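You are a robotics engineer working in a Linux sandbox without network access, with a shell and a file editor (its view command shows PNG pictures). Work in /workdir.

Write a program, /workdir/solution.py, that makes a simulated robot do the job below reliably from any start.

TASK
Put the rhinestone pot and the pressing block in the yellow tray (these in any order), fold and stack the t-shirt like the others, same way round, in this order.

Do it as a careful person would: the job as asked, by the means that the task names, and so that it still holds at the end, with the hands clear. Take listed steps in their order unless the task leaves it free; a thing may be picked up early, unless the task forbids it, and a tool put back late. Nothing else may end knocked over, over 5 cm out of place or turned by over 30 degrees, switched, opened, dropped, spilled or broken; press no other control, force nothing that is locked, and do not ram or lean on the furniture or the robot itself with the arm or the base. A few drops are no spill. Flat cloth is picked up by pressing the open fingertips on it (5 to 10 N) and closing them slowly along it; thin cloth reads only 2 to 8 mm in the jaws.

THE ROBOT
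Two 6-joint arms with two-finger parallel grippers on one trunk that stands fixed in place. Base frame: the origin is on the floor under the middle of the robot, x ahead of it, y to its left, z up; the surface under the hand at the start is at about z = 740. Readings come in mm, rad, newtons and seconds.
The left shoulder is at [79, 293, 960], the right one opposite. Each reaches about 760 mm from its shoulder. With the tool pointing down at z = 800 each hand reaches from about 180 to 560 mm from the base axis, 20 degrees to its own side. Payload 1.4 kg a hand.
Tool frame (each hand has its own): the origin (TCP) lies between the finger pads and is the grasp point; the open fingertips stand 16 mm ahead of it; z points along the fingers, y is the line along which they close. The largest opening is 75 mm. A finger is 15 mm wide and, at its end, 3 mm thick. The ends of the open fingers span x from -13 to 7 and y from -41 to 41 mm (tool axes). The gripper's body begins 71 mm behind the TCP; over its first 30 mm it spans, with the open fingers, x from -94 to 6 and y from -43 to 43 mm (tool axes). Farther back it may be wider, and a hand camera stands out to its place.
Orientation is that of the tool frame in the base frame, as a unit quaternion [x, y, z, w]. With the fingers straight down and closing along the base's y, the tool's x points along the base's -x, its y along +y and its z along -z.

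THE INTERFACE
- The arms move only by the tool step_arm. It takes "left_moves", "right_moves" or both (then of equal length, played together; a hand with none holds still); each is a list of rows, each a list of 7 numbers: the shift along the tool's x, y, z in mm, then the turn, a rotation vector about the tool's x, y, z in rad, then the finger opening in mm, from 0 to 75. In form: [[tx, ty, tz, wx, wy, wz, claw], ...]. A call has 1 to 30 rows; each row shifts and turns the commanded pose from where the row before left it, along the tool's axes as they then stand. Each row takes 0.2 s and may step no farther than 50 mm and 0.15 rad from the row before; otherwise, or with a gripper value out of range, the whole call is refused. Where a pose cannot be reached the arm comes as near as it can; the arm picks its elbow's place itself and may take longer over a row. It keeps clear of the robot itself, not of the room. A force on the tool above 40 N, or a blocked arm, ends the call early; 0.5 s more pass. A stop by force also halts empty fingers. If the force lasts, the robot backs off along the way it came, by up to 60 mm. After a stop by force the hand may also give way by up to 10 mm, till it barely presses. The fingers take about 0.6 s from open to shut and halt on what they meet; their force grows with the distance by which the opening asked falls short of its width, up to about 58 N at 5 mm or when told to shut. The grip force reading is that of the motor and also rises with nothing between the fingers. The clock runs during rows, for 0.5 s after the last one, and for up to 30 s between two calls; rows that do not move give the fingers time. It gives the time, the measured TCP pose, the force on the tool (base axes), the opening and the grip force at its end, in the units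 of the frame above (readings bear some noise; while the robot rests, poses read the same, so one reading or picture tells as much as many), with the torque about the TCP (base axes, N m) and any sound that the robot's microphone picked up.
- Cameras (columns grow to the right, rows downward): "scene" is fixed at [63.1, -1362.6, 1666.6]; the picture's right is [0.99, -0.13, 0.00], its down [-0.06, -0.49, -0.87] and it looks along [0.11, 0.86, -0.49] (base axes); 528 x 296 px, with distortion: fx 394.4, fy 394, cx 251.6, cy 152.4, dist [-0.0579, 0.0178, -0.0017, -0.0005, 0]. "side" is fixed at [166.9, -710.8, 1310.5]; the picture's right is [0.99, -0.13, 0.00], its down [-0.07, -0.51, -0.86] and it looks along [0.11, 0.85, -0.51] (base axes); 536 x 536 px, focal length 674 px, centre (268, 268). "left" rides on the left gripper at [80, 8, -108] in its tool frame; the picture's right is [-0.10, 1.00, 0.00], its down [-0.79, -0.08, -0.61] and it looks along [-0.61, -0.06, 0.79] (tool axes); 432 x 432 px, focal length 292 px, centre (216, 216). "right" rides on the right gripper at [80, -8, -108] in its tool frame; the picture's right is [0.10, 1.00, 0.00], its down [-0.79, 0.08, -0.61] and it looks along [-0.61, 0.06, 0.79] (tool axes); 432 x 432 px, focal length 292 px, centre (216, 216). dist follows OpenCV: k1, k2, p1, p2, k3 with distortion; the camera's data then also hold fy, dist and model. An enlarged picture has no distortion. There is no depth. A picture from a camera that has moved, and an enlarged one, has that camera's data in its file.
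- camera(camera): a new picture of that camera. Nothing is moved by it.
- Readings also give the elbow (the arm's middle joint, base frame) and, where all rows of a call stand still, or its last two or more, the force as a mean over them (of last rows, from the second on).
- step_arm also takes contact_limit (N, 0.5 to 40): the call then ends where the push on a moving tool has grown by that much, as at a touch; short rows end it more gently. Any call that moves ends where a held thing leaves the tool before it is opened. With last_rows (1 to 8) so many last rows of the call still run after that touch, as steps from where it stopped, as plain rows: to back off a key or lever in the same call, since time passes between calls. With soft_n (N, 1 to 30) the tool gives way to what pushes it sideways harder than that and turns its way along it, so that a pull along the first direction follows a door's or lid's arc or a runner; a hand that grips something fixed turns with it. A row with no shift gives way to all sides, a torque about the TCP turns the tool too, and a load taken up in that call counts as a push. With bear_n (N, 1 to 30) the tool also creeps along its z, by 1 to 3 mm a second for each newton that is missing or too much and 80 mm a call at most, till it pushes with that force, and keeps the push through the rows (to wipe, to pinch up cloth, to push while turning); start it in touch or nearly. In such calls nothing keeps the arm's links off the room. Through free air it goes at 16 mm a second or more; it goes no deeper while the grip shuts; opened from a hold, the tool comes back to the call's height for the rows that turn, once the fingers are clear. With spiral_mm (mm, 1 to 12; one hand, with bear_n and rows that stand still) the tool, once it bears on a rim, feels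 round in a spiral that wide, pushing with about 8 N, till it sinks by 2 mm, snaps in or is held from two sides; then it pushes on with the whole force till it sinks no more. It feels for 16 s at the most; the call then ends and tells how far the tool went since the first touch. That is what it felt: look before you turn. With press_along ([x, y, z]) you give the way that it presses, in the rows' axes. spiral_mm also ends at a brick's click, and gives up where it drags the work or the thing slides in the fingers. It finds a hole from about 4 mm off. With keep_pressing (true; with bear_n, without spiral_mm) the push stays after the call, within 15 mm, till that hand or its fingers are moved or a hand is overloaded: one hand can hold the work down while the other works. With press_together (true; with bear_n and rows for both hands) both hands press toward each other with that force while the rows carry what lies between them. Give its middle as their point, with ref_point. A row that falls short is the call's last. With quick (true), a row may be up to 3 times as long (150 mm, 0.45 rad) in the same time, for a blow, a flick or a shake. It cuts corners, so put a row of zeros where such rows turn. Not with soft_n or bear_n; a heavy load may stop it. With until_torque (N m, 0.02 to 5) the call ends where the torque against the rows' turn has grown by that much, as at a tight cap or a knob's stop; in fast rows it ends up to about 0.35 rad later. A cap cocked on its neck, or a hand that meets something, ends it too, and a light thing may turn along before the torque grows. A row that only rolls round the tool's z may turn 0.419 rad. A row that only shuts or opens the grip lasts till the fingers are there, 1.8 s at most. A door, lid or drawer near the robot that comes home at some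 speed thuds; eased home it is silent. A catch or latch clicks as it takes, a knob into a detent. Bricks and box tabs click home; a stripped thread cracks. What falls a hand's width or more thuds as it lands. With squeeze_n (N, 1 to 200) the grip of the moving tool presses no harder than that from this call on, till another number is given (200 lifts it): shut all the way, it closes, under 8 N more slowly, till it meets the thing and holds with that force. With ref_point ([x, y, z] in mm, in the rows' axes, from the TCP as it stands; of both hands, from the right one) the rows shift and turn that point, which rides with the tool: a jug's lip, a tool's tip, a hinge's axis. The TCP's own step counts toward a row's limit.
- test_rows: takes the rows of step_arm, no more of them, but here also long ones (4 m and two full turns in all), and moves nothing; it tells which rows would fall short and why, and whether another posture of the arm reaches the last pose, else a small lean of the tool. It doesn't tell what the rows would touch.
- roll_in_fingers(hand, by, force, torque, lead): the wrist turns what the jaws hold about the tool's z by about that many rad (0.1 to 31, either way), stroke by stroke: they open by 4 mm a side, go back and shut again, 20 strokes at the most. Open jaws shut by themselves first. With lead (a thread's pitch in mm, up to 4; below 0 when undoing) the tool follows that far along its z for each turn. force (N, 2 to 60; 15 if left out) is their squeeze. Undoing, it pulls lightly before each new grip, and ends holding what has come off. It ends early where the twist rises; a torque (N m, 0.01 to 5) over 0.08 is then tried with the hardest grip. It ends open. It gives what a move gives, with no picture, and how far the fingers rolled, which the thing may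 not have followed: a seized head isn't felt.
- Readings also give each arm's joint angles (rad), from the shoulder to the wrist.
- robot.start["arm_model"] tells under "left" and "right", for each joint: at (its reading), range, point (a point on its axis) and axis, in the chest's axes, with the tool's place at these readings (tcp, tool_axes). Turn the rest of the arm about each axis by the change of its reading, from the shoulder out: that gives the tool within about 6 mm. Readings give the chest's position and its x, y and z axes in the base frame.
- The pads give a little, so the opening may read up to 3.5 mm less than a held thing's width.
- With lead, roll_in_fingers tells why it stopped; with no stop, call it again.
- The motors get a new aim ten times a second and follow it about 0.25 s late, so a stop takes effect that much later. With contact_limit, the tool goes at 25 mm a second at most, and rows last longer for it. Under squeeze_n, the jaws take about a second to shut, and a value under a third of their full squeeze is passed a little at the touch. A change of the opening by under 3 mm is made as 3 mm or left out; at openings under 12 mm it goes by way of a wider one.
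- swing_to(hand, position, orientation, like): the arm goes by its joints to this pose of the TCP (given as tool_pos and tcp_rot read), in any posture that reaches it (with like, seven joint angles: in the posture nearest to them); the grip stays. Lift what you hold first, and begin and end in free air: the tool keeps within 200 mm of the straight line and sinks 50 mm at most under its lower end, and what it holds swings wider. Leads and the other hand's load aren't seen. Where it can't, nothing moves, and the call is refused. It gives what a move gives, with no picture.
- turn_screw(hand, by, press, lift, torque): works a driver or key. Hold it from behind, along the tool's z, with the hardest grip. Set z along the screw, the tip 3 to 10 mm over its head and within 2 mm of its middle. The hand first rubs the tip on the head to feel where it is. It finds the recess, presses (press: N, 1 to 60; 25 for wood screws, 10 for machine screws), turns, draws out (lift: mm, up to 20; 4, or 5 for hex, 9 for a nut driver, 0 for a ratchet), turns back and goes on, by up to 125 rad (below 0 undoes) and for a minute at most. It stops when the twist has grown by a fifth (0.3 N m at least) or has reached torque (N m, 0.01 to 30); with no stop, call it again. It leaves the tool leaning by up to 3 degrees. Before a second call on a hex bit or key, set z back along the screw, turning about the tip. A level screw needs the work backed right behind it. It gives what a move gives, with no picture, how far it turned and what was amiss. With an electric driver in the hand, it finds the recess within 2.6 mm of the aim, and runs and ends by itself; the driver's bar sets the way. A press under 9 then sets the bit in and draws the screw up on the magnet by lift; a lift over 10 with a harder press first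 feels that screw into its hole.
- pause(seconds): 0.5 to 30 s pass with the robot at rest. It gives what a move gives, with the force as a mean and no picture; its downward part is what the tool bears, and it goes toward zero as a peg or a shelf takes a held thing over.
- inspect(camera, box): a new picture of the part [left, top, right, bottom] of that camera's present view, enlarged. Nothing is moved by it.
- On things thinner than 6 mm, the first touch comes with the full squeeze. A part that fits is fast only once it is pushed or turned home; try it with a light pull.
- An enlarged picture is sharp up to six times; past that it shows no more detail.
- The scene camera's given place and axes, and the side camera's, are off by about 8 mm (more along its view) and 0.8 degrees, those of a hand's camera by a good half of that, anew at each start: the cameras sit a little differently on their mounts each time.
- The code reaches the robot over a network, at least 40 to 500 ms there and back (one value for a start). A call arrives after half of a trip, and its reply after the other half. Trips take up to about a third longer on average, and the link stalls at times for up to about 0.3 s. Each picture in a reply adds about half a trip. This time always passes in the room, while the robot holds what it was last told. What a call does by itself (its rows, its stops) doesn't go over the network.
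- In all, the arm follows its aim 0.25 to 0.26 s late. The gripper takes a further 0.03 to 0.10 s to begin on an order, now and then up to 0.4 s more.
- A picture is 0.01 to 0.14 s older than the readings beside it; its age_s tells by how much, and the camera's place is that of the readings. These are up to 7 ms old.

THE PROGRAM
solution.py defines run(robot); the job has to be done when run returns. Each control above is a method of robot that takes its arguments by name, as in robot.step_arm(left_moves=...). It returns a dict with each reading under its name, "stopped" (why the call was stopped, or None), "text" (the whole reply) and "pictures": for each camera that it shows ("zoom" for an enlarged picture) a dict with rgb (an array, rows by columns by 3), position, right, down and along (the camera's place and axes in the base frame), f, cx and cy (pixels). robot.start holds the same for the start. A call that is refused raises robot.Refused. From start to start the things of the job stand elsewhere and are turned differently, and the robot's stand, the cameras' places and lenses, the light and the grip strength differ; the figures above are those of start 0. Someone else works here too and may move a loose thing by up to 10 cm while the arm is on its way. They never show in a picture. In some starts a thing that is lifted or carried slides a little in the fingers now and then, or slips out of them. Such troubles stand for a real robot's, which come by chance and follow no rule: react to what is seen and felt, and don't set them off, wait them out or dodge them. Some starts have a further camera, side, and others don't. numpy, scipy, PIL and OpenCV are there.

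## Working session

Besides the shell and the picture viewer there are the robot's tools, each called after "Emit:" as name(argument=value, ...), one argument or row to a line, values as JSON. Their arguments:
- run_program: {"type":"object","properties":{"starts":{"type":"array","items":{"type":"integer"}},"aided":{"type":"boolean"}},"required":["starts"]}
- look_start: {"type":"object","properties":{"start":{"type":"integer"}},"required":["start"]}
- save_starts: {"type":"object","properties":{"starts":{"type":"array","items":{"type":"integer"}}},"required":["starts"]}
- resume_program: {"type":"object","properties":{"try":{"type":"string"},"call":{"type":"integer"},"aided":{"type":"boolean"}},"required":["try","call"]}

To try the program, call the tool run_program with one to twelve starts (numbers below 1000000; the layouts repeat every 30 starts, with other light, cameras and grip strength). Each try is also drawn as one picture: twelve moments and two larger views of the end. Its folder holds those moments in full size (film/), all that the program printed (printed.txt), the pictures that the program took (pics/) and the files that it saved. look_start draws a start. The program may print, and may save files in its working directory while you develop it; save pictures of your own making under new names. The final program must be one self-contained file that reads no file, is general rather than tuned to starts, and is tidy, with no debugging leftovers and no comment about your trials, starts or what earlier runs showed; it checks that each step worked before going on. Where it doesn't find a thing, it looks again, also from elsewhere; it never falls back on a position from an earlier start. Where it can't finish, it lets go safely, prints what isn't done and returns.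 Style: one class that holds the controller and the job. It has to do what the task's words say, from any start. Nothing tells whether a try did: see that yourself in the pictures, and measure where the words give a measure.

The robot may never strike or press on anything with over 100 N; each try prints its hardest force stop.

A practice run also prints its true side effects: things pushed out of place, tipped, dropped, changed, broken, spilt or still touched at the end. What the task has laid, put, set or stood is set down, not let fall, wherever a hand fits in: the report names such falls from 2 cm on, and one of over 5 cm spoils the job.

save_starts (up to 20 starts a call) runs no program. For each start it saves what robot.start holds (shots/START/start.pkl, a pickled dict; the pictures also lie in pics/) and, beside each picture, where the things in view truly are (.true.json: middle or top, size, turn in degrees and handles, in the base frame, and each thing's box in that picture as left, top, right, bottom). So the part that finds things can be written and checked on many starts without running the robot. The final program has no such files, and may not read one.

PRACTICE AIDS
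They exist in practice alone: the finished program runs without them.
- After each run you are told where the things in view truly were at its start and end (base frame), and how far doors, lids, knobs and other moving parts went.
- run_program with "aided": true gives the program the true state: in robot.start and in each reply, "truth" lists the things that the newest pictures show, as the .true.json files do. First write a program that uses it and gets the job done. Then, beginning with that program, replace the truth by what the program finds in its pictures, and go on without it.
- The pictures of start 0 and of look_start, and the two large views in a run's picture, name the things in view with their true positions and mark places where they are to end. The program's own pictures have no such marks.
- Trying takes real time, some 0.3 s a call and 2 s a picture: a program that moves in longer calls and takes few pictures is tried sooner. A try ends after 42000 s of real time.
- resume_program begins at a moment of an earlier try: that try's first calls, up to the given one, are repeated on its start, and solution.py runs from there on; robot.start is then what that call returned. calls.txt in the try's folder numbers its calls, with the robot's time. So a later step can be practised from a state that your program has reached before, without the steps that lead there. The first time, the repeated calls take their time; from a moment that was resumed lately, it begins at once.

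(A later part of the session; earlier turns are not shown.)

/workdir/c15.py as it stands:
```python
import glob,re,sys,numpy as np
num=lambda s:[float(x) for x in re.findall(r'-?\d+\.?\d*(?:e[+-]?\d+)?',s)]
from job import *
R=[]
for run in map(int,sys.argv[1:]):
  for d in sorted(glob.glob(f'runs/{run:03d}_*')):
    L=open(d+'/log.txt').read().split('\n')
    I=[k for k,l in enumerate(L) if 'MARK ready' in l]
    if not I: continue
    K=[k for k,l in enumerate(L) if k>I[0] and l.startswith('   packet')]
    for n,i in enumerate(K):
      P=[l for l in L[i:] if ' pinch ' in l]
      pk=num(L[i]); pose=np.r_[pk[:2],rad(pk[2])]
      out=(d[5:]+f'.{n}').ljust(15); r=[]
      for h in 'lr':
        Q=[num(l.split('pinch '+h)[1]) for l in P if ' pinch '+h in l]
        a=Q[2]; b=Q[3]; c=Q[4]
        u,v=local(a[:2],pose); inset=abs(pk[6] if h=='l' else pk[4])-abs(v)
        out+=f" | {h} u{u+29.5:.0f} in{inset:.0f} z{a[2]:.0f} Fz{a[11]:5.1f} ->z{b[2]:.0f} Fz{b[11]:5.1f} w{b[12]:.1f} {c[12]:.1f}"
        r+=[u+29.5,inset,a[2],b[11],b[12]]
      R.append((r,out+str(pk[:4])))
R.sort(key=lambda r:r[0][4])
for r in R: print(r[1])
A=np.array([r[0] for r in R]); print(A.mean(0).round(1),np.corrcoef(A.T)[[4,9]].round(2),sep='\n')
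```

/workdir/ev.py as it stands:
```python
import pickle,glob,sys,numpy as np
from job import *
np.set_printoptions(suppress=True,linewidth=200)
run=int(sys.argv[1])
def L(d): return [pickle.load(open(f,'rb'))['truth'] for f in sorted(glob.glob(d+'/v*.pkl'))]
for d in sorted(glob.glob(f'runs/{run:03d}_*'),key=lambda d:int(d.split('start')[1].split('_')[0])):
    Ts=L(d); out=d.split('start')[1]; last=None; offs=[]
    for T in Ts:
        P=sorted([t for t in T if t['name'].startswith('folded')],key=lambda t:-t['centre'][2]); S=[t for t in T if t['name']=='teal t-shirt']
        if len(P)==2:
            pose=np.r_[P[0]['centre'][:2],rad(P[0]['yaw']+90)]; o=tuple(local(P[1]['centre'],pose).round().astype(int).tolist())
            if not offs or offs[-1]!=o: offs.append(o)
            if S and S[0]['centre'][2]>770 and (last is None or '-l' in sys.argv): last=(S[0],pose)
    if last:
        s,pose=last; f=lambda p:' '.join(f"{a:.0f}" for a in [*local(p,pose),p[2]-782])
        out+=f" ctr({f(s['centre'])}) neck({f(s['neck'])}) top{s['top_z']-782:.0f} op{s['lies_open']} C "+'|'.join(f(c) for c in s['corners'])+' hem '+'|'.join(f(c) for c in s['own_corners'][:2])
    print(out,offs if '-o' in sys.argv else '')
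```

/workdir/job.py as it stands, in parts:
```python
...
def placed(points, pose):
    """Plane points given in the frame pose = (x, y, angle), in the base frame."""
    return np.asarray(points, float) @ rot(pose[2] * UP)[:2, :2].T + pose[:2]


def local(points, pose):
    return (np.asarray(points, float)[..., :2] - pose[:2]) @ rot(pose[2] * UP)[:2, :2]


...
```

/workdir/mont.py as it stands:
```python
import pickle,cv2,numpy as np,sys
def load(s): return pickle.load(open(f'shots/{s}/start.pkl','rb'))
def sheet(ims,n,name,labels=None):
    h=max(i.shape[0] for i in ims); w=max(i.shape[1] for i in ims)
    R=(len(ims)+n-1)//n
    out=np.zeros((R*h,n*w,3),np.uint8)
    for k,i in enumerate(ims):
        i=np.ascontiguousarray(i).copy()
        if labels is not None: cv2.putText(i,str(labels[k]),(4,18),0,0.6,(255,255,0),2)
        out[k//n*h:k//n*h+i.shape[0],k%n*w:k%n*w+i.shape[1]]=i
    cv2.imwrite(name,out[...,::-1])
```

Emit:
run_program(
  starts=[166,170,148,78,180,171,187,192,198,179,173,183],
  aided=true,
)

```text
start 166: the program ran to its end; ended at 543 s after 215 calls; force stops 0; side effects: none; picture: runs/029_start166/film.png
truly, at the start (base frame, mm): rhinestone pot middle [349.0, 362.0, 756.0], turned 116.0 degrees; yellow tray top [587.0, 268.0, 744.0], turned -90.0 degrees; pressing block middle [416.0, 182.0, 753.0], turned -94.0 degrees; teal t-shirt middle [543.0, -70.0, 742.0], its own corners (two of the hem, then the upper outer ends) [[312.0, -237.0, 742.0], [312.0, 96.0, 742.0], [658.0, 182.0, 743.0], [658.0, -322.0, 743.0]], the middle of its top edge [746.0, -70.0, 742.0], 100% lying open; yellow tray middle [587.0, 268.0, 752.0], turned -90.0 degrees
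truly, at the end (base frame, mm): rhinestone pot middle [627.0, 274.0, 760.0], turned 116.0 degrees; yellow tray top [587.0, 268.0, 744.0], turned -90.0 degrees; pressing block middle [555.0, 268.0, 757.0], turned 180.0 degrees; teal t-shirt middle [503.0, -470.0, 795.0], its own corners (two of the hem, then the upper outer ends) [[599.0, -432.0, 788.0], [599.0, -561.0, 793.0], [569.0, -439.0, 801.0], [537.0, -536.0, 794.0]], the middle of its top edge [608.0, -489.0, 784.0], 27% lying open; folded teal t-shirt middle [514.0, -465.0, 771.0], turned -98.0 degrees; folded teal t-shirt middle [524.0, -474.0, 750.0], turned -98.0 degrees; yellow tray middle [587.0, 268.0, 752.0], turned -90.0 degrees

start 170: the program ran to its end; ended at 522 s after 237 calls; force stops 0; side effects: none; picture: runs/029_start170/film.png
truly, at the start (base frame, mm): rhinestone pot middle [283.0, 136.0, 756.0], turned 86.0 degrees; yellow tray top [487.0, 168.0, 744.0], turned -90.0 degrees; pressing block middle [257.0, 46.0, 753.0], turned -79.0 degrees; teal t-shirt middle [443.0, -170.0, 742.0], its own corners (two of the hem, then the upper outer ends) [[212.0, -337.0, 742.0], [212.0, -4.0, 742.0], [558.0, 82.0, 743.0], [558.0, -422.0, 743.0]], the middle of its top edge [646.0, -170.0, 742.0], 100% lying open; yellow tray middle [487.0, 168.0, 752.0], turned -90.0 degrees
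truly, at the end (base frame, mm): rhinestone pot middle [531.0, 167.0, 760.0], turned 26.0 degrees; yellow tray top [487.0, 168.0, 744.0], turned -90.0 degrees; pressing block middle [458.0, 165.0, 757.0], turned -2.0 degrees; teal t-shirt middle [376.0, -545.0, 795.0], its own corners (two of the hem, then the upper outer ends) [[437.0, -464.0, 786.0], [479.0, -552.0, 784.0], [397.0, -485.0, 794.0], [436.0, -568.0, 797.0]], the middle of its top edge [482.0, -509.0, 784.0], 27% lying open; folded teal t-shirt middle [384.0, -535.0, 771.0], turned -62.0 degrees; folded teal t-shirt middle [392.0, -534.0, 750.0], turned -63.0 degrees; yellow tray middle [487.0, 168.0, 752.0], turned -90.0 degrees

start 148: the program ran to its end; ended at 448 s after 216 calls; force stops 0; side effects: none; picture: runs/029_start148/film.png
truly, at the start (base frame, mm): rhinestone pot middle [365.0, 118.0, 756.0], turned 109.0 degrees; yellow tray top [537.0, 168.0, 744.0], turned -90.0 degrees; pressing block middle [445.0, 55.0, 753.0], turned -81.0 degrees; teal t-shirt middle [493.0, -170.0, 742.0], its own corners (two of the hem, then the upper outer ends) [[262.0, -337.0, 742.0], [262.0, -4.0, 742.0], [608.0, 82.0, 743.0], [608.0, -422.0, 743.0]], the middle of its top edge [696.0, -170.0, 742.0], 100% lying open; yellow tray middle [537.0, 168.0, 752.0], turned -90.0 degrees
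truly, at the end (base frame, mm): rhinestone pot middle [585.0, 167.0, 760.0], turned 109.0 degrees; yellow tray top [537.0, 168.0, 744.0], turned -90.0 degrees; pressing block middle [509.0, 168.0, 757.0], turned -1.0 degrees; teal t-shirt middle [424.0, -509.0, 793.0], its own corners (two of the hem, then the upper outer ends) [[517.0, -447.0, 786.0], [524.0, -542.0, 787.0], [490.0, -480.0, 792.0], [473.0, -568.0, 798.0]], the middle of its top edge [534.0, -519.0, 782.0], 29% lying open; folded teal t-shirt middle [423.0, -514.0, 771.0], turned -91.0 degrees; folded teal t-shirt middle [434.0, -515.0, 750.0], turned -92.0 degrees; yellow tray middle [537.0, 168.0, 752.0], turned -90.0 degrees

start 78: the program ran to its end; ended at 458 s after 224 calls; force stops 0; side effects: none; picture: runs/029_start78/film.png
truly, at the start (base frame, mm): rhinestone pot middle [348.0, 248.0, 756.0], turned 24.0 degrees; yellow tray top [535.0, 196.0, 744.0], turned -119.0 degrees; pressing block middle [374.0, 100.0, 753.0], turned -93.0 degrees; teal t-shirt middle [543.0, -170.0, 742.0], its own corners (two of the hem, then the upper outer ends) [[312.0, -337.0, 742.0], [312.0, -4.0, 742.0], [658.0, 82.0, 743.0], [658.0, -422.0, 743.0]], the middle of its top edge [746.0, -170.0, 742.0], 100% lying open; yellow tray middle [535.0, 196.0, 752.0], turned -119.0 degrees
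truly, at the end (base frame, mm): rhinestone pot middle [584.0, 180.0, 760.0], turned 28.0 degrees; yellow tray top [535.0, 196.0, 744.0], turned -119.0 degrees; pressing block middle [510.0, 213.0, 757.0], turned -29.0 degrees; teal t-shirt middle [443.0, -548.0, 795.0], its own corners (two of the hem, then the upper outer ends) [[538.0, -516.0, 787.0], [541.0, -586.0, 788.0], [499.0, -509.0, 796.0], [489.0, -587.0, 790.0]], the middle of its top edge [554.0, -554.0, 783.0], 26% lying open; folded teal t-shirt middle [458.0, -550.0, 771.0], turned -91.0 degrees; folded teal t-shirt middle [469.0, -552.0, 750.0], turned -92.0 degrees; yellow tray middle [535.0, 196.0, 752.0], turned -119.0 degrees

start 180: the program ran to its end; ended at 507 s after 254 calls; force stops 0; side effects: none; picture: runs/029_start180/film.png
truly, at the start (base frame, mm): rhinestone pot middle [247.0, 198.0, 756.0], turned -102.0 degrees; yellow tray top [487.0, 168.0, 744.0], turned -90.0 degrees; pressing block middle [283.0, 103.0, 753.0], turned 147.0 degrees; teal t-shirt middle [443.0, -170.0, 742.0], its own corners (two of the hem, then the upper outer ends) [[212.0, -337.0, 742.0], [212.0, -4.0, 742.0], [558.0, 82.0, 743.0], [558.0, -422.0, 743.0]], the middle of its top edge [646.0, -170.0, 742.0], 100% lying open; yellow tray middle [487.0, 168.0, 752.0], turned -90.0 degrees
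truly, at the end (base frame, mm): rhinestone pot middle [532.0, 164.0, 760.0], turned -12.0 degrees; yellow tray top [487.0, 168.0, 744.0], turned -90.0 degrees; pressing block middle [461.0, 169.0, 757.0], turned 179.0 degrees; teal t-shirt middle [411.0, -578.0, 795.0], its own corners (two of the hem, then the upper outer ends) [[451.0, -496.0, 786.0], [509.0, -572.0, 787.0], [417.0, -499.0, 798.0], [474.0, -586.0, 795.0]], the middle of its top edge [507.0, -503.0, 783.0], 28% lying open; folded teal t-shirt middle [423.0, -567.0, 771.0], turned -47.0 degrees; folded teal t-shirt middle [428.0, -562.0, 750.0], turned -49.0 degrees; yellow tray middle [487.0, 168.0, 752.0], turned -90.0 degrees

start 171: the program ran to its end; ended at 528 s after 229 calls; force stops 0; side effects: none; picture: runs/029_start171/film.png
truly, at the start (base frame, mm): rhinestone pot middle [279.0, 60.0, 756.0], turned 24.0 degrees; yellow tray top [487.0, 168.0, 744.0], turned -90.0 degrees; pressing block middle [267.0, 159.0, 753.0], turned 69.0 degrees; teal t-shirt middle [443.0, -170.0, 742.0], its own corners (two of the hem, then the upper outer ends) [[212.0, -337.0, 742.0], [212.0, -4.0, 742.0], [558.0, 82.0, 743.0], [558.0, -422.0, 743.0]], the middle of its top edge [646.0, -170.0, 742.0], 100% lying open; yellow tray middle [487.0, 168.0, 752.0], turned -90.0 degrees
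truly, at the end (base frame, mm): rhinestone pot middle [535.0, 165.0, 760.0], turned 54.0 degrees; yellow tray top [487.0, 168.0, 744.0], turned -90.0 degrees; pressing block middle [451.0, 166.0, 757.0], turned -2.0 degrees; teal t-shirt middle [471.0, -528.0, 796.0], its own corners (two of the hem, then the upper outer ends) [[551.0, -501.0, 785.0], [570.0, -561.0, 786.0], [514.0, -502.0, 804.0], [503.0, -600.0, 796.0]], the middle of its top edge [590.0, -547.0, 783.0], 26% lying open; folded teal t-shirt middle [489.0, -533.0, 771.0], turned -94.0 degrees; folded teal t-shirt middle [500.0, -537.0, 750.0], turned -94.0 degrees; yellow tray middle [487.0, 168.0, 752.0], turned -90.0 degrees

start 187: the program ran to its end; ended at 464 s after 226 calls; force stops 0; side effects: none; picture: runs/029_start187/film.png
truly, at the start (base frame, mm): rhinestone pot middle [365.0, 263.0, 756.0], turned 100.0 degrees; yellow tray top [587.0, 168.0, 744.0], turned -90.0 degrees; pressing block middle [417.0, 172.0, 753.0], turned 12.0 degrees; teal t-shirt middle [543.0, -170.0, 742.0], its own corners (two of the hem, then the upper outer ends) [[312.0, -337.0, 742.0], [312.0, -4.0, 742.0], [658.0, 82.0, 743.0], [658.0, -422.0, 743.0]], the middle of its top edge [746.0, -170.0, 742.0], 100% lying open; yellow tray middle [587.0, 168.0, 752.0], turned -90.0 degrees
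truly, at the end (base frame, mm): rhinestone pot middle [629.0, 175.0, 760.0], turned 100.0 degrees; yellow tray top [587.0, 168.0, 744.0], turned -90.0 degrees; pressing block middle [561.0, 166.0, 757.0], turned 0.0 degrees; teal t-shirt middle [471.0, -581.0, 794.0], its own corners (two of the hem, then the upper outer ends) [[546.0, -504.0, 792.0], [585.0, -593.0, 787.0], [530.0, -534.0, 798.0], [516.0, -613.0, 790.0]], the middle of its top edge [570.0, -541.0, 786.0], 26% lying open; folded teal t-shirt middle [477.0, -576.0, 771.0], turned -70.0 degrees; folded teal t-shirt middle [488.0, -572.0, 750.0], turned -71.0 degrees; yellow tray middle [587.0, 168.0, 752.0], turned -90.0 degrees

start 192: the program ran to its end; ended at 489 s after 216 calls; force stops 0; side effects: none; picture: runs/029_start192/film.png
truly, at the start (base frame, mm): rhinestone pot middle [432.0, 197.0, 756.0], turned 164.0 degrees; yellow tray top [587.0, 168.0, 744.0], turned -90.0 degrees; pressing block middle [398.0, 93.0, 753.0], turned 53.0 degrees; teal t-shirt middle [543.0, -170.0, 742.0], its own corners (two of the hem, then the upper outer ends) [[312.0, -337.0, 742.0], [312.0, -4.0, 742.0], [658.0, 82.0, 743.0], [658.0, -422.0, 743.0]], the middle of its top edge [746.0, -170.0, 742.0], 100% lying open; yellow tray middle [587.0, 168.0, 752.0], turned -90.0 degrees
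truly, at the end (base frame, mm): rhinestone pot middle [633.0, 169.0, 760.0], turned 161.0 degrees; yellow tray top [587.0, 168.0, 744.0], turned -90.0 degrees; pressing block middle [553.0, 164.0, 757.0], turned -1.0 degrees; teal t-shirt middle [446.0, -499.0, 795.0], its own corners (two of the hem, then the upper outer ends) [[539.0, -477.0, 786.0], [509.0, -572.0, 796.0], [480.0, -430.0, 795.0], [480.0, -546.0, 801.0]], the middle of its top edge [565.0, -496.0, 783.0], 27% lying open; folded teal t-shirt middle [465.0, -510.0, 771.0], turned -95.0 degrees; folded teal t-shirt middle [475.0, -514.0, 750.0], turned -95.0 degrees; yellow tray middle [587.0, 168.0, 752.0], turned -90.0 degrees

start 198: the program ran to its end; ended at 532 s after 243 calls; force stops 0; side effects: none; picture: runs/029_start198/film.png
truly, at the start (base frame, mm): rhinestone pot middle [348.0, 248.0, 756.0], turned 24.0 degrees; yellow tray top [535.0, 196.0, 744.0], turned -119.0 degrees; pressing block middle [374.0, 100.0, 753.0], turned -93.0 degrees; teal t-shirt middle [543.0, -170.0, 742.0], its own corners (two of the hem, then the upper outer ends) [[312.0, -337.0, 742.0], [312.0, -4.0, 742.0], [658.0, 82.0, 743.0], [658.0, -422.0, 743.0]], the middle of its top edge [746.0, -170.0, 742.0], 100% lying open; yellow tray middle [535.0, 196.0, 752.0], turned -119.0 degrees
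truly, at the end (base frame, mm): rhinestone pot middle [577.0, 176.0, 760.0], turned 31.0 degrees; yellow tray top [535.0, 196.0, 744.0], turned -119.0 degrees; pressing block middle [510.0, 212.0, 757.0], turned -29.0 degrees; teal t-shirt middle [448.0, -545.0, 796.0], its own corners (two of the hem, then the upper outer ends) [[530.0, -513.0, 786.0], [512.0, -621.0, 788.0], [509.0, -506.0, 800.0], [500.0, -599.0, 797.0]], the middle of its top edge [571.0, -545.0, 781.0], 29% lying open; folded teal t-shirt middle [454.0, -551.0, 771.0], turned -92.0 degrees; folded teal t-shirt middle [466.0, -552.0, 750.0], turned -92.0 degrees; yellow tray middle [535.0, 196.0, 752.0], turned -119.0 degrees

start 179: the program ran to its end; ended at 456 s after 216 calls; force stops 0; side effects: none; picture: runs/029_start179/film.png
truly, at the start (base frame, mm): rhinestone pot middle [546.0, 283.0, 756.0], turned -20.0 degrees; yellow tray top [587.0, 168.0, 744.0], turned -90.0 degrees; pressing block middle [375.0, 134.0, 753.0], turned -12.0 degrees; teal t-shirt middle [543.0, -170.0, 742.0], its own corners (two of the hem, then the upper outer ends) [[312.0, -337.0, 742.0], [312.0, -4.0, 742.0], [658.0, 82.0, 743.0], [658.0, -422.0, 743.0]], the middle of its top edge [746.0, -170.0, 742.0], 100% lying open; yellow tray middle [587.0, 168.0, 752.0], turned -90.0 degrees
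truly, at the end (base frame, mm): rhinestone pot middle [637.0, 173.0, 760.0], turned -20.0 degrees; yellow tray top [587.0, 168.0, 744.0], turned -90.0 degrees; pressing block middle [562.0, 169.0, 757.0], turned -1.0 degrees; teal t-shirt middle [426.0, -536.0, 796.0], its own corners (two of the hem, then the upper outer ends) [[539.0, -501.0, 791.0], [524.0, -564.0, 793.0], [472.0, -493.0, 798.0], [447.0, -577.0, 790.0]], the middle of its top edge [536.0, -508.0, 795.0], 26% lying open; folded teal t-shirt middle [453.0, -542.0, 771.0], turned -90.0 degrees; folded teal t-shirt middle [464.0, -543.0, 750.0], turned -91.0 degrees; yellow tray middle [587.0, 168.0, 752.0], turned -90.0 degrees

start 173: the program ran to its end; ended at 501 s after 253 calls; force stops 0; side effects: none; picture: runs/029_start173/film.png
truly, at the start (base frame, mm): rhinestone pot middle [377.0, 261.0, 756.0], turned -121.0 degrees; yellow tray top [537.0, 218.0, 744.0], turned -90.0 degrees; pressing block middle [386.0, 129.0, 753.0], turned 166.0 degrees; teal t-shirt middle [493.0, -120.0, 742.0], its own corners (two of the hem, then the upper outer ends) [[262.0, -287.0, 742.0], [262.0, 46.0, 742.0], [608.0, 132.0, 743.0], [608.0, -372.0, 743.0]], the middle of its top edge [696.0, -120.0, 742.0], 100% lying open; yellow tray middle [537.0, 218.0, 752.0], turned -90.0 degrees; folded teal t-shirt middle [418.0, -485.0, 771.0], turned -84.0 degrees
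truly, at the end (base frame, mm): rhinestone pot middle [584.0, 222.0, 760.0], turned -120.0 degrees; yellow tray top [537.0, 218.0, 744.0], turned -90.0 degrees; pressing block middle [515.0, 219.0, 757.0], turned -180.0 degrees; teal t-shirt middle [404.0, -485.0, 797.0], its own corners (two of the hem, then the upper outer ends) [[478.0, -438.0, 786.0], [456.0, -529.0, 790.0], [476.0, -448.0, 791.0], [465.0, -529.0, 782.0]], the middle of its top edge [524.0, -472.0, 783.0], 28% lying open; folded teal t-shirt middle [420.0, -481.0, 771.0], turned -86.0 degrees; folded teal t-shirt middle [432.0, -478.0, 750.0], turned -86.0 degrees; yellow tray middle [537.0, 218.0, 752.0], turned -90.0 degrees

start 183: the program ran to its end; ended at 491 s after 222 calls; force stops 0; side effects: none; picture: runs/029_start183/film.png
truly, at the start (base frame, mm): rhinestone pot middle [350.0, 287.0, 756.0], turned -122.0 degrees; yellow tray top [487.0, 318.0, 744.0], turned -90.0 degrees; pressing block middle [293.0, 425.0, 753.0], turned -49.0 degrees; teal t-shirt middle [443.0, -20.0, 742.0], its own corners (two of the hem, then the upper outer ends) [[212.0, -187.0, 742.0], [212.0, 146.0, 742.0], [558.0, 232.0, 743.0], [558.0, -272.0, 743.0]], the middle of its top edge [646.0, -20.0, 742.0], 100% lying open; yellow tray middle [487.0, 318.0, 752.0], turned -90.0 degrees
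truly, at the end (base frame, mm): rhinestone pot middle [535.0, 318.0, 760.0], turned -119.0 degrees; yellow tray top [487.0, 318.0, 744.0], turned -90.0 degrees; pressing block middle [456.0, 320.0, 757.0], turned 0.0 degrees; teal t-shirt middle [498.0, -407.0, 793.0], its own corners (two of the hem, then the upper outer ends) [[596.0, -353.0, 787.0], [579.0, -478.0, 786.0], [568.0, -382.0, 793.0], [547.0, -455.0, 798.0]], the middle of its top edge [612.0, -427.0, 783.0], 29% lying open; yellow tray middle [487.0, 318.0, 752.0], turned -90.0 degrees; folded teal t-shirt middle [508.0, -406.0, 771.0], turned -97.0 degrees; folded teal t-shirt middle [518.0, -413.0, 750.0], turned -98.0 degrees
```

```bash
cd /workdir; python st.py 29 330 4 'stack:-1' ; python ev.py 29 -l; grep -c THIN runs/029*/log.txt | grep -v ':0'; grep -h -A1 TROUBLE runs/029*/log.txt | cut -c1-200; python c16.py 29; python c15.py 29
```

```text
78 ctr(-15 2 13) neck(96 -2 1) top35 op0.26 C -115 71 16|-113 -75 17|85 -83 10|84 96 8 hem 79 35 5|84 -35 6 
148 ctr(1 5 11) neck(111 -3 0) top30 op0.29 C -101 83 20|-101 -77 18|99 -103 8|101 98 7 hem 93 69 4|101 -26 5 
166 ctr(-10 -6 13) neck(96 -11 2) top34 op0.27 C -108 74 22|-111 -75 13|94 -99 25|87 85 15 hem 80 45 6|98 -83 11 
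170 ctr(-12 -5 13) neck(99 -23 2) top32 op0.27 C 95 76 17|-115 72 13|-109 -77 23|82 -109 0 hem 80 38 4|76 -60 2 
171 ctr(-18 4 14) neck(102 -7 1) top40 op0.26 C -123 76 18|-104 -72 23|96 -85 2|87 83 8 hem 60 36 3|83 -22 4 
173 ctr(-16 -3 15) neck(104 2 1) top39 op0.28 C 88 101 2|-116 69 19|-113 -73 18|91 -110 2 hem 61 39 4|33 -50 8 
179 ctr(-27 6 14) neck(83 34 13) top35 op0.26 C 73 103 13|-124 82 8|-119 -76 9|77 -76 18 hem 86 41 9|71 -22 11 
180 ctr(-16 0 13) neck(105 -10 1) top36 op0.28 C 97 88 5|-115 75 21|-119 -69 18|86 -100 3 hem 69 33 4|59 -62 5 
183 ctr(-10 -2 11) neck(106 -8 1) top32 op0.29 C -112 79 17|-110 -80 24|92 -108 0|93 92 12 hem 81 63 5|79 -63 4 
187 ctr(-7 -3 12) neck(99 1 4) top33 op0.26 C 91 90 15|-110 77 19|-100 -79 17|92 -98 19 hem 89 44 10|96 -53 5 
192 ctr(-20 9 13) neck(98 23 1) top35 op0.27 C 84 102 3|-118 84 22|-109 -76 29|104 -57 11 hem 71 39 4|49 -58 14 
198 ctr(-6 6 14) neck(117 10 -1) top37 op0.29 C 103 100 -6|-102 86 23|-104 -75 21|107 -80 4 hem 75 41 4|60 -68 6 
runs/029_start173/log.txt:1
runs/029_start180/log.txt:1
runs/029_start198/log.txt:1
   TROUBLE ['stopped in row 4 (left hand): the held thing left the tool; the commanded pose is now the measured one']
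[125s c104.3] move_to_tray l p[383 127 791] err[-1  1 -2] ypr[-15   9  -2] F[ 0.2  0.5 -1.3] w14.8 g0.1
--
   TROUBLE ['left hand out of reach, approached as far as the arm can: row 2 (row 2: the arm would meet the other arm; short by 13.0 mm and 0.017 rad)']
[440s c193.5] turn_over r p[289  94 791] err[ -7  -7 -11] ypr[-1 -2  1] F[ 1.9  2.3 -1.3] w3.1 g10.5
    run   start      x0      cy      Lh      Ls      Rh      Rs stripWs   neckV packWfa      wl      wr    skew      FL      FR    farW    neck neckrel   nearW    hemL    hemR     len
     29     192     322    -169      76      69      75      86     157       2     178      78      67      14     102     -57     159      23       0     160      39     -58     208
     29     171     204    -172      66      62      82      69     146       9     156      65      65      49      83     -85     168      -7      -6     148      36     -22     205
     29     179     312    -170      68     103      63      72     171     -16     175      69      72      35     103     -76     179      34      20     158      41     -22     196
     29      78     321    -164      65      81      50      76     161     -14     168      52      64      55      96     -83     179      -2      -9     146      35     -35     199
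     29     198     321    -164      61      87      58      91     167     -17     183      60      70      61     100     -80     180      10       0     161      41     -68     208
     29     166     322     -74      55      75      85      83     152      16     168      49      66       9      85     -99     184     -11      -4     149      45     -83     200
     29     187     311    -172      56      81      67     100     162       8     165      49      60      25      90     -98     189       1       5     156      44     -53     197
     29     180     208    -169      73      80      85      53     169      -4     171      64      70      46      88    -100     189     -10      -4     144      33     -62     209
     29     183     209     -14      76      75      79      89     170     -19     173      54      61      36      92    -108     200      -8      -0     159      63     -63     204
     29     148     264    -172      66      88      81      94     178       1     179      41      59      30      98    -103     201      -3      -0     160      69     -26     201
     29     173     260    -124      69      90      82      78     173      -4     176      74      61      10     101    -110     211       2       6     143      39     -50     204
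     29     169     278    -142      66      81      73      81     164      -3     172      60      65      34      94     -91     185       3       1     153      44     -49     203
      0      31      48      50       7      11      11      13       9      11       7      11       4      17       7      15      14      14       8       7      11      19       4
    nan    0.00    0.46   -0.25    0.33    0.65   -0.46    0.23    0.60   -0.58    0.79    0.38    0.14   -0.08    1.00    0.37    0.07    0.76    0.56    0.40    0.07    0.23   -0.02 FL
    nan    0.04    0.50   -0.49    0.16   -0.13   -0.47   -0.05   -0.40   -0.09    0.12    0.49    0.58    0.18    0.37    1.00   -0.90    0.71    0.10    0.36   -0.43    0.18    0.14 FR
    nan   -0.04   -0.32    0.41   -0.02    0.44    0.29    0.16    0.71   -0.18    0.24   -0.35   -0.56   -0.23    0.07   -0.90    1.00   -0.40    0.15   -0.20    0.50   -0.09   -0.15 farW
    nan    0.27    0.54   -0.39    0.19    0.49   -0.45    0.10    0.17   -0.34    0.45    0.54    0.49   -0.08    0.76    0.71   -0.40    1.00    0.75    0.50   -0.18    0.29   -0.15 neck
    nan    0.43    0.26   -0.10    0.03    0.73   -0.14    0.13    0.44   -0.26    0.35    0.32    0.23   -0.29    0.56    0.10    0.15    0.75    1.00    0.37    0.07    0.24   -0.40 neckrel
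029_start148.0  | l u48 in25 z748 Fz  8.1 ->z748 Fz  9.0 w4.4 4.4 | r u46 in24 z753 Fz  8.3 ->z754 Fz  9.5 w6.3 6.3[562.0, -23.0, 176.0, 227.0]
029_start198.0  | l u44 in24 z751 Fz  7.9 ->z750 Fz  8.6 w4.7 4.7 | r u46 in25 z756 Fz  9.3 ->z756 Fz  9.2 w5.7 5.7[552.0, -13.0, 174.0, 232.0]
029_start180.0  | l u49 in22 z744 Fz  8.8 ->z743 Fz  9.1 w5.1 5.1 | r u47 in22 z753 Fz  9.2 ->z753 Fz 12.2 w6.1 5.8[549.0, -14.0, 174.0, 234.0]
029_start166.0  | l u51 in22 z743 Fz  6.7 ->z743 Fz  6.1 w5.2 4.9 | r u46 in25 z752 Fz  8.8 ->z753 Fz  9.3 w6.6 6.6[559.0, 27.0, 178.0, 221.0]
029_start78.0   | l u43 in28 z751 Fz  6.0 ->z751 Fz  7.4 w5.6 5.6 | r u47 in24 z755 Fz  8.6 ->z754 Fz  8.5 w6.4 6.4[554.0, -22.0, 169.0, 223.0]
029_start173.0  | l u51 in27 z750 Fz  9.2 ->z750 Fz  9.8 w6.1 6.1 | r u50 in23 z754 Fz  8.9 ->z754 Fz  9.7 w6.7 6.5[550.0, 17.0, 175.0, 233.0]
029_start198.1  | l u46 in29 z753 Fz  7.2 ->z751 Fz  9.8 w6.2 6.0 | r u53 in31 z756 Fz 11.3 ->z756 Fz 10.6 w7.3 7.0[572.0, -17.0, 175.0, 235.0]
029_start183.0  | l u48 in25 z753 Fz  9.4 ->z752 Fz  9.4 w6.3 6.1 | r u49 in22 z752 Fz  7.7 ->z752 Fz 10.0 w6.5 6.3[543.0, 14.0, 174.0, 225.0]
029_start187.0  | l u48 in25 z747 Fz  8.5 ->z747 Fz  9.0 w6.5 5.2 | r u47 in22 z752 Fz  7.4 ->z752 Fz  9.9 w6.8 6.5[558.0, -11.0, 178.0, 226.0]
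029_start180.1  | l u50 in25 z746 Fz  9.9 ->z746 Fz 10.2 w6.7 6.7 | r u54 in26 z753 Fz  9.6 ->z753 Fz 10.8 w7.4 7.0[564.0, -14.0, 176.0, 233.0]
029_start170.0  | l u48 in25 z748 Fz  6.3 ->z747 Fz  9.0 w6.8 6.8 | r u49 in25 z754 Fz 10.2 ->z754 Fz 10.7 w6.5 6.1[539.0, -36.0, 173.0, 223.0]
029_start171.0  | l u45 in28 z751 Fz  9.1 ->z749 Fz  8.6 w6.8 6.7 | r u50 in23 z753 Fz  8.9 ->z752 Fz 11.5 w6.7 6.7[543.0, -29.0, 172.0, 227.0]
029_start179.0  | l u46 in25 z751 Fz  7.9 ->z750 Fz  9.4 w7.2 7.2 | r u47 in25 z754 Fz  8.4 ->z753 Fz 10.3 w7.8 7.5[550.0, -20.0, 175.0, 222.0]
029_start173.1  | l u54 in30 z750 Fz  8.6 ->z750 Fz  9.9 w7.9 7.7 | r u51 in24 z755 Fz 10.1 ->z754 Fz 10.7 w6.5 6.5[569.0, 16.0, 174.0, 236.0]
029_start192.0  | l u49 in24 z750 Fz  8.8 ->z750 Fz  9.4 w8.7 8.4 | r u44 in24 z751 Fz  7.5 ->z751 Fz  8.3 w7.0 7.0[556.0, -11.0, 179.0, 227.0]
[ 47.9  25.5 749.1   9.    6.3  48.5  24.3 753.5  10.1   6.7]
[[ 0.31  0.37  0.28  0.44  1.    0.19  0.05 -0.24  0.01  0.57]
 [ 0.09  0.24  0.14  0.35  0.57  0.41  0.44 -0.14  0.09  1.  ]]
numpy/lib/_function_base_impl.py:3065: RuntimeWarning: invalid value encountered in divide
  c /= stddev[:, None]
numpy/lib/_function_base_impl.py:3066: RuntimeWarning: invalid value encountered in divide
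  c /= stddev[None, :]
```

View /workdir/v.png

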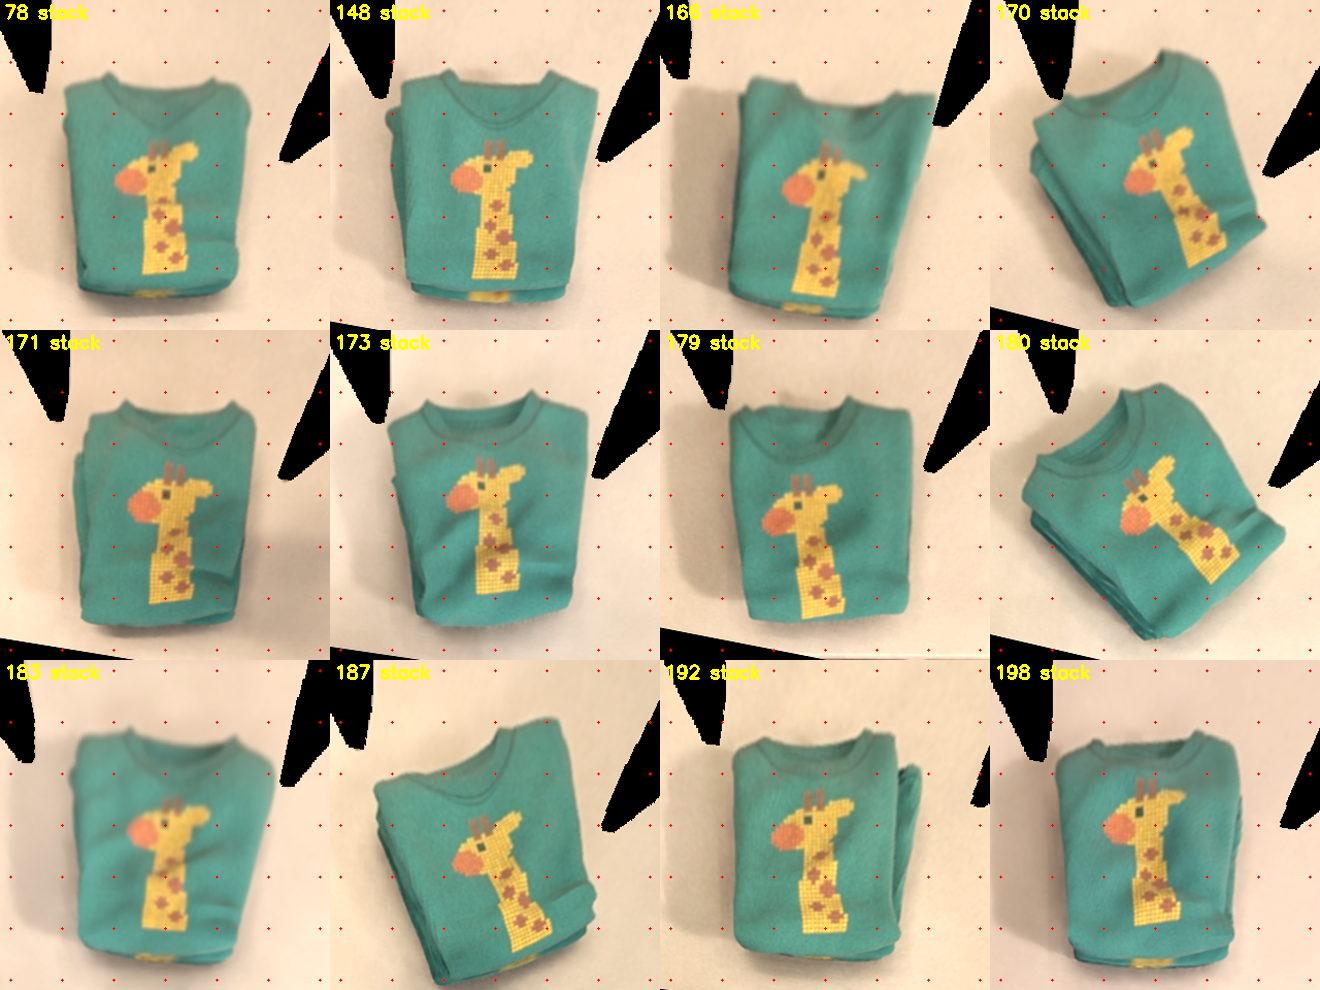

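```bash
cd /workdir && cat > c17.py <<'E'
import glob,re,sys,pickle,numpy as np
from job import *
np.set_printoptions(suppress=True,linewidth=220)
num=lambda s:[float(x) for x in re.findall(r'-?\d+\.?\d*(?:e[+-]?\d+)?',s)]
R=[]
for run in map(int,sys.argv[1:]):
  for d in sorted(glob.glob(f'runs/{run:03d}_*')):
    L=open(d+'/log.txt').read().split('\n')
    if any('TEST' in l or 'REFOLD' in l for l in L) or not any(l.startswith('   left [') for l in L): continue
    sh=num([l for l in L if l.startswith('   shirt')][0]); lf=num([l for l in L if l.startswith('   left [')][0])
    i=[k for k,l in enumerate(L) if l.startswith('   held')][0]; h=num(L[i])
    T=[l for l in L[i:i+18] if 'turn_over l' in l]
    k=[n for n,l in enumerate(T) if num(l.split(' w')[-1])[0]>20][0]
    land=num(T[k-1].split('turn_over l')[1])[:6]; top=num(T[1].split('turn_over l')[1])[:6]
    tr=[num(l) for l in L[i:] if l.startswith('   TRUTH [')][0]; t0=[num(l) for l in L[:i] if l.startswith('   TRUTH [')][-1]
    pose=np.array(lf[2:5]); off=sh[1]-t0[1]
    w=num([l for l in L[:i] if ' pinch l' in l][-1].split(' w')[-1])[0]
    landv=local(land[:2],pose)[1]
    R.append([run,int(d.split('start')[1]),*sh[:2],lf[0],lf[1],lf[3],np.degrees(lf[4]),placed([430,0],pose)[1],tr[4]+off,h[3],w*10,top[1],top[2],land[1],landv,(h[3]+landv)/2, lf[1]-(h[3]+landv)/2, placed([330,0],pose)[1]-top[1]])
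R=np.array(R); R=R[np.lexsort((R[:,5],np.round((R[:,3]+20)/50)))]
N='run start x0 cy Lh Ls y ang neckF neckT heldv w topY topZ landY landV ideal Ls-id y-top'.split()
print(' '.join('%5s'%x for x in N))
for r in R: print(' '.join('%5.0f'%x for x in r))
for r in (R.mean(0),R.std(0)): print(' '.join('%5.0f'%x for x in r))
for k in (5,17,18): print(' '.join('%5.2f'%x for x in np.corrcoef(R.T)[k]),N[k])
E
python c17.py 26 27 28 29
```

```text
  run start    x0    cy    Lh    Ls     y   ang neckF neckT heldv     w  topY  topZ landY landV ideal Ls-id y-top
   28   162   325  -174    65    48     9     1    18    12   220    22   177   863   -31   -47    86   -38  -161
   26   115   303  -174    66    62    27    -2    10    12   220    23   167   881   -48   -62    79   -17  -153
   29   171   204  -172    66    62    13     2    30    25   219    32   180   880   -20   -46    87   -25  -154
   27   145   304  -169    65    64    20    -1    11     4   222    19   173   878   -43   -56    83   -19  -160
   28   170   205  -174    69    64     4     2    17    12   220    37   177   869   -36   -51    85   -21  -163
   27   157   309  -172    62    65     4     2    21     8   221    30   180   872   -37   -55    83   -18  -163
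   27   150   209  -169    82    66     6     1    14     7   220    26   182   866   -38   -51    85   -19  -170
   29   170   205  -174    73    67     7     1    16    13   219    20   173   879   -22   -36    92   -25  -159
   29   192   322  -169    76    69    -0     3    21    11   220    23   180   867   -17   -34    93   -24  -164
   26    78   322  -164    67    71    22    -1    17    -1   222    20   187   875   -32   -50    86   -15  -169
   26   118   264  -172    76    74    10    -1     1    -8   220    19   174   871   -42   -45    87   -13  -171
   26   119   312  -170    68    75     8     1    13    -0   221    20   178   866   -41   -53    84    -9  -166
   26   127   311  -171    63    75     3     1    12     3   219    22   181   862   -36   -46    86   -11  -171
   28   175   305  -172    59    77    28    -5    -6    -6   218    22   168   870   -37   -36    91   -14  -166
   27   148   264  -172    69    78     7     0     7     5   221    22   175   872   -40   -47    87    -9  -168
   28   178   264  -171    69    80     6    -2    -7    -8   217    30   168   867   -38   -34    92   -12  -172
   29   180   208  -169    73    80     7     2    24    20   223    16   185   881   -19   -39    92   -12  -165
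   28   168   320  -165    53    81    -7     3    19    -1   217    26   185   865   -25   -40    89    -8  -172
   29   187   311  -172    56    81    -1     2    12     7   221    26   177   865   -21   -30    95   -14  -168
   29    78   321  -164    65    81    14    -0    14    -2   219    20   188   867    -7   -21    99   -18  -174
   27   149   312  -172    49    84     8    -1    -0    -6   220    29   176   866   -42   -43    88    -4  -174
   29   198   321  -164    61    87    15     1    24     9   220    21   188   877   -11   -33    93    -6  -166
   29   148   264  -172    66    88    17    -2     5     3   221    30   174   870   -26   -33    94    -6  -166
   29   179   312  -170    68   103     7    -1    -2   -10   220    18   178   864   -17   -17   102     1  -178
   26   129   269  -115    78    63     9     5    43    25   222    19   187   896   -29   -64    79   -16  -152
   27   159   270  -117    64    64    12     1    20     1   224    21   184   879   -35   -53    85   -21  -166
   28   165   315  -121    67    68   -17     5    21    10   221    21   176   874   -36   -50    85   -17  -164
   27   160   221  -121    70    71    18    -0    18    12   220    37   184   867   -36   -54    83   -12  -166
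   28   164   273  -117    67    86    20    -1    16     4   225    16   187   876   -32   -49    88    -2  -170
   29   173   260  -124    69    90    23    -3     1    -3   221    25   177   865   -31   -36    92    -2  -171
   27   152   300  -121    68    93    14    -1     5    -6   224    16   182   869   -40   -47    89     4  -175
   28   169   202   -70    67    74    15     1    19     2   222    28   186   876   -30   -48    87   -13  -168
   29   166   322   -74    55    75    -3     3    18    14   223    28   180   868   -39   -53    85   -10  -167
   28   163   258   -72    65    76    25    -2    12     6   224    15   182   884   -37   -51    86   -10  -167
   26   133   258   -72    74    81     9    -2    -8   -10   222    25   170   872   -50   -45    88    -7  -174
   28   161   307   -69    67    83    16    -1     7    -2   225    15   183   875   -35   -44    91    -8  -174
   26   126   311   -68    74    84    -3     2    10    -1   224    26   186   867   -37   -44    90    -6  -179
   27   151   256   -73    65    84    19    -3    -3    -6   224    16   178   873   -48   -49    87    -3  -176
   28   167   308   -69    70    84     7     2    20     4   224    14   184   876   -35   -53    86    -2  -167
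   27   156   312   -68    60    85     0     1     4    -5   224    19   182   869   -44   -48    88    -3  -179
   27   154   207   -21    72    66     2    -0     2    -4   221    24   -48   756   -48   -50    86   -20    50
   27   153   208   -13    67    72     4     3    29     9   220    28   -25   757   -25   -49    85   -13    48
   26   116   263   -24    81    73    -6     1     3    -7   221    26   -47   758   -47   -48    87   -14    48
   29   183   209   -14    76    75    -4     5    35    10   222    29   -35   759   -35   -62    80    -5    61
   28   154   276  -128    67    76     9     1    13     4   221    23   160   862   -34   -46    88   -12  -148
    1    26    43    53     7    10    10     2    11     9     2     6    63    34    10    10     5     8    63
 0.23  0.14  0.23  0.10 -0.19  1.00  0.08 -0.35 -0.45 -0.56  0.22 -0.27  0.14  0.07  0.15  0.55  0.63  0.90 -0.20 Ls
-0.03  0.06  0.15  0.29 -0.14  0.90  0.08 -0.27 -0.33 -0.49  0.38 -0.24  0.05  0.01 -0.15  0.13  0.22  1.00 -0.09 Ls-id
-0.08 -0.01 -0.42  0.63  0.33 -0.20 -0.32  0.31  0.19  0.03 -0.05  0.22 -0.99 -0.97 -0.15 -0.26 -0.28 -0.09  1.00 y-top
```

```bash
cd /workdir && python - <<'E'
import glob,cv2,numpy as np
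rows=[]
for k in (1,2):
    ims=[]
    for d in ['028_start162','029_start171','026_start129','029_start173','027_start152','029_start179']:
        f=sorted(glob.glob(f'runs/{d}/t*_scan.png'),key=lambda f:int(f.split('/t')[1].split('_')[0]))[k]
        im=cv2.imread(f)[20:540,:]; 
        m=((im[...,1].astype(int)-im[...,2])>25); x=np.nonzero(m[350:450].any(0))[0].min(); im=im[:,max(0,x-50):max(0,x-50)+290]
        im=cv2.copyMakeBorder(im,0,0,0,290-im.shape[1],0); cv2.putText(im,d,(5,510),0,0.6,(0,0,255),2); ims.append(im)
    rows.append(np.hstack(ims))
cv2.imwrite('v.png',np.vstack(rows))
E
```

```text
(no output)
```

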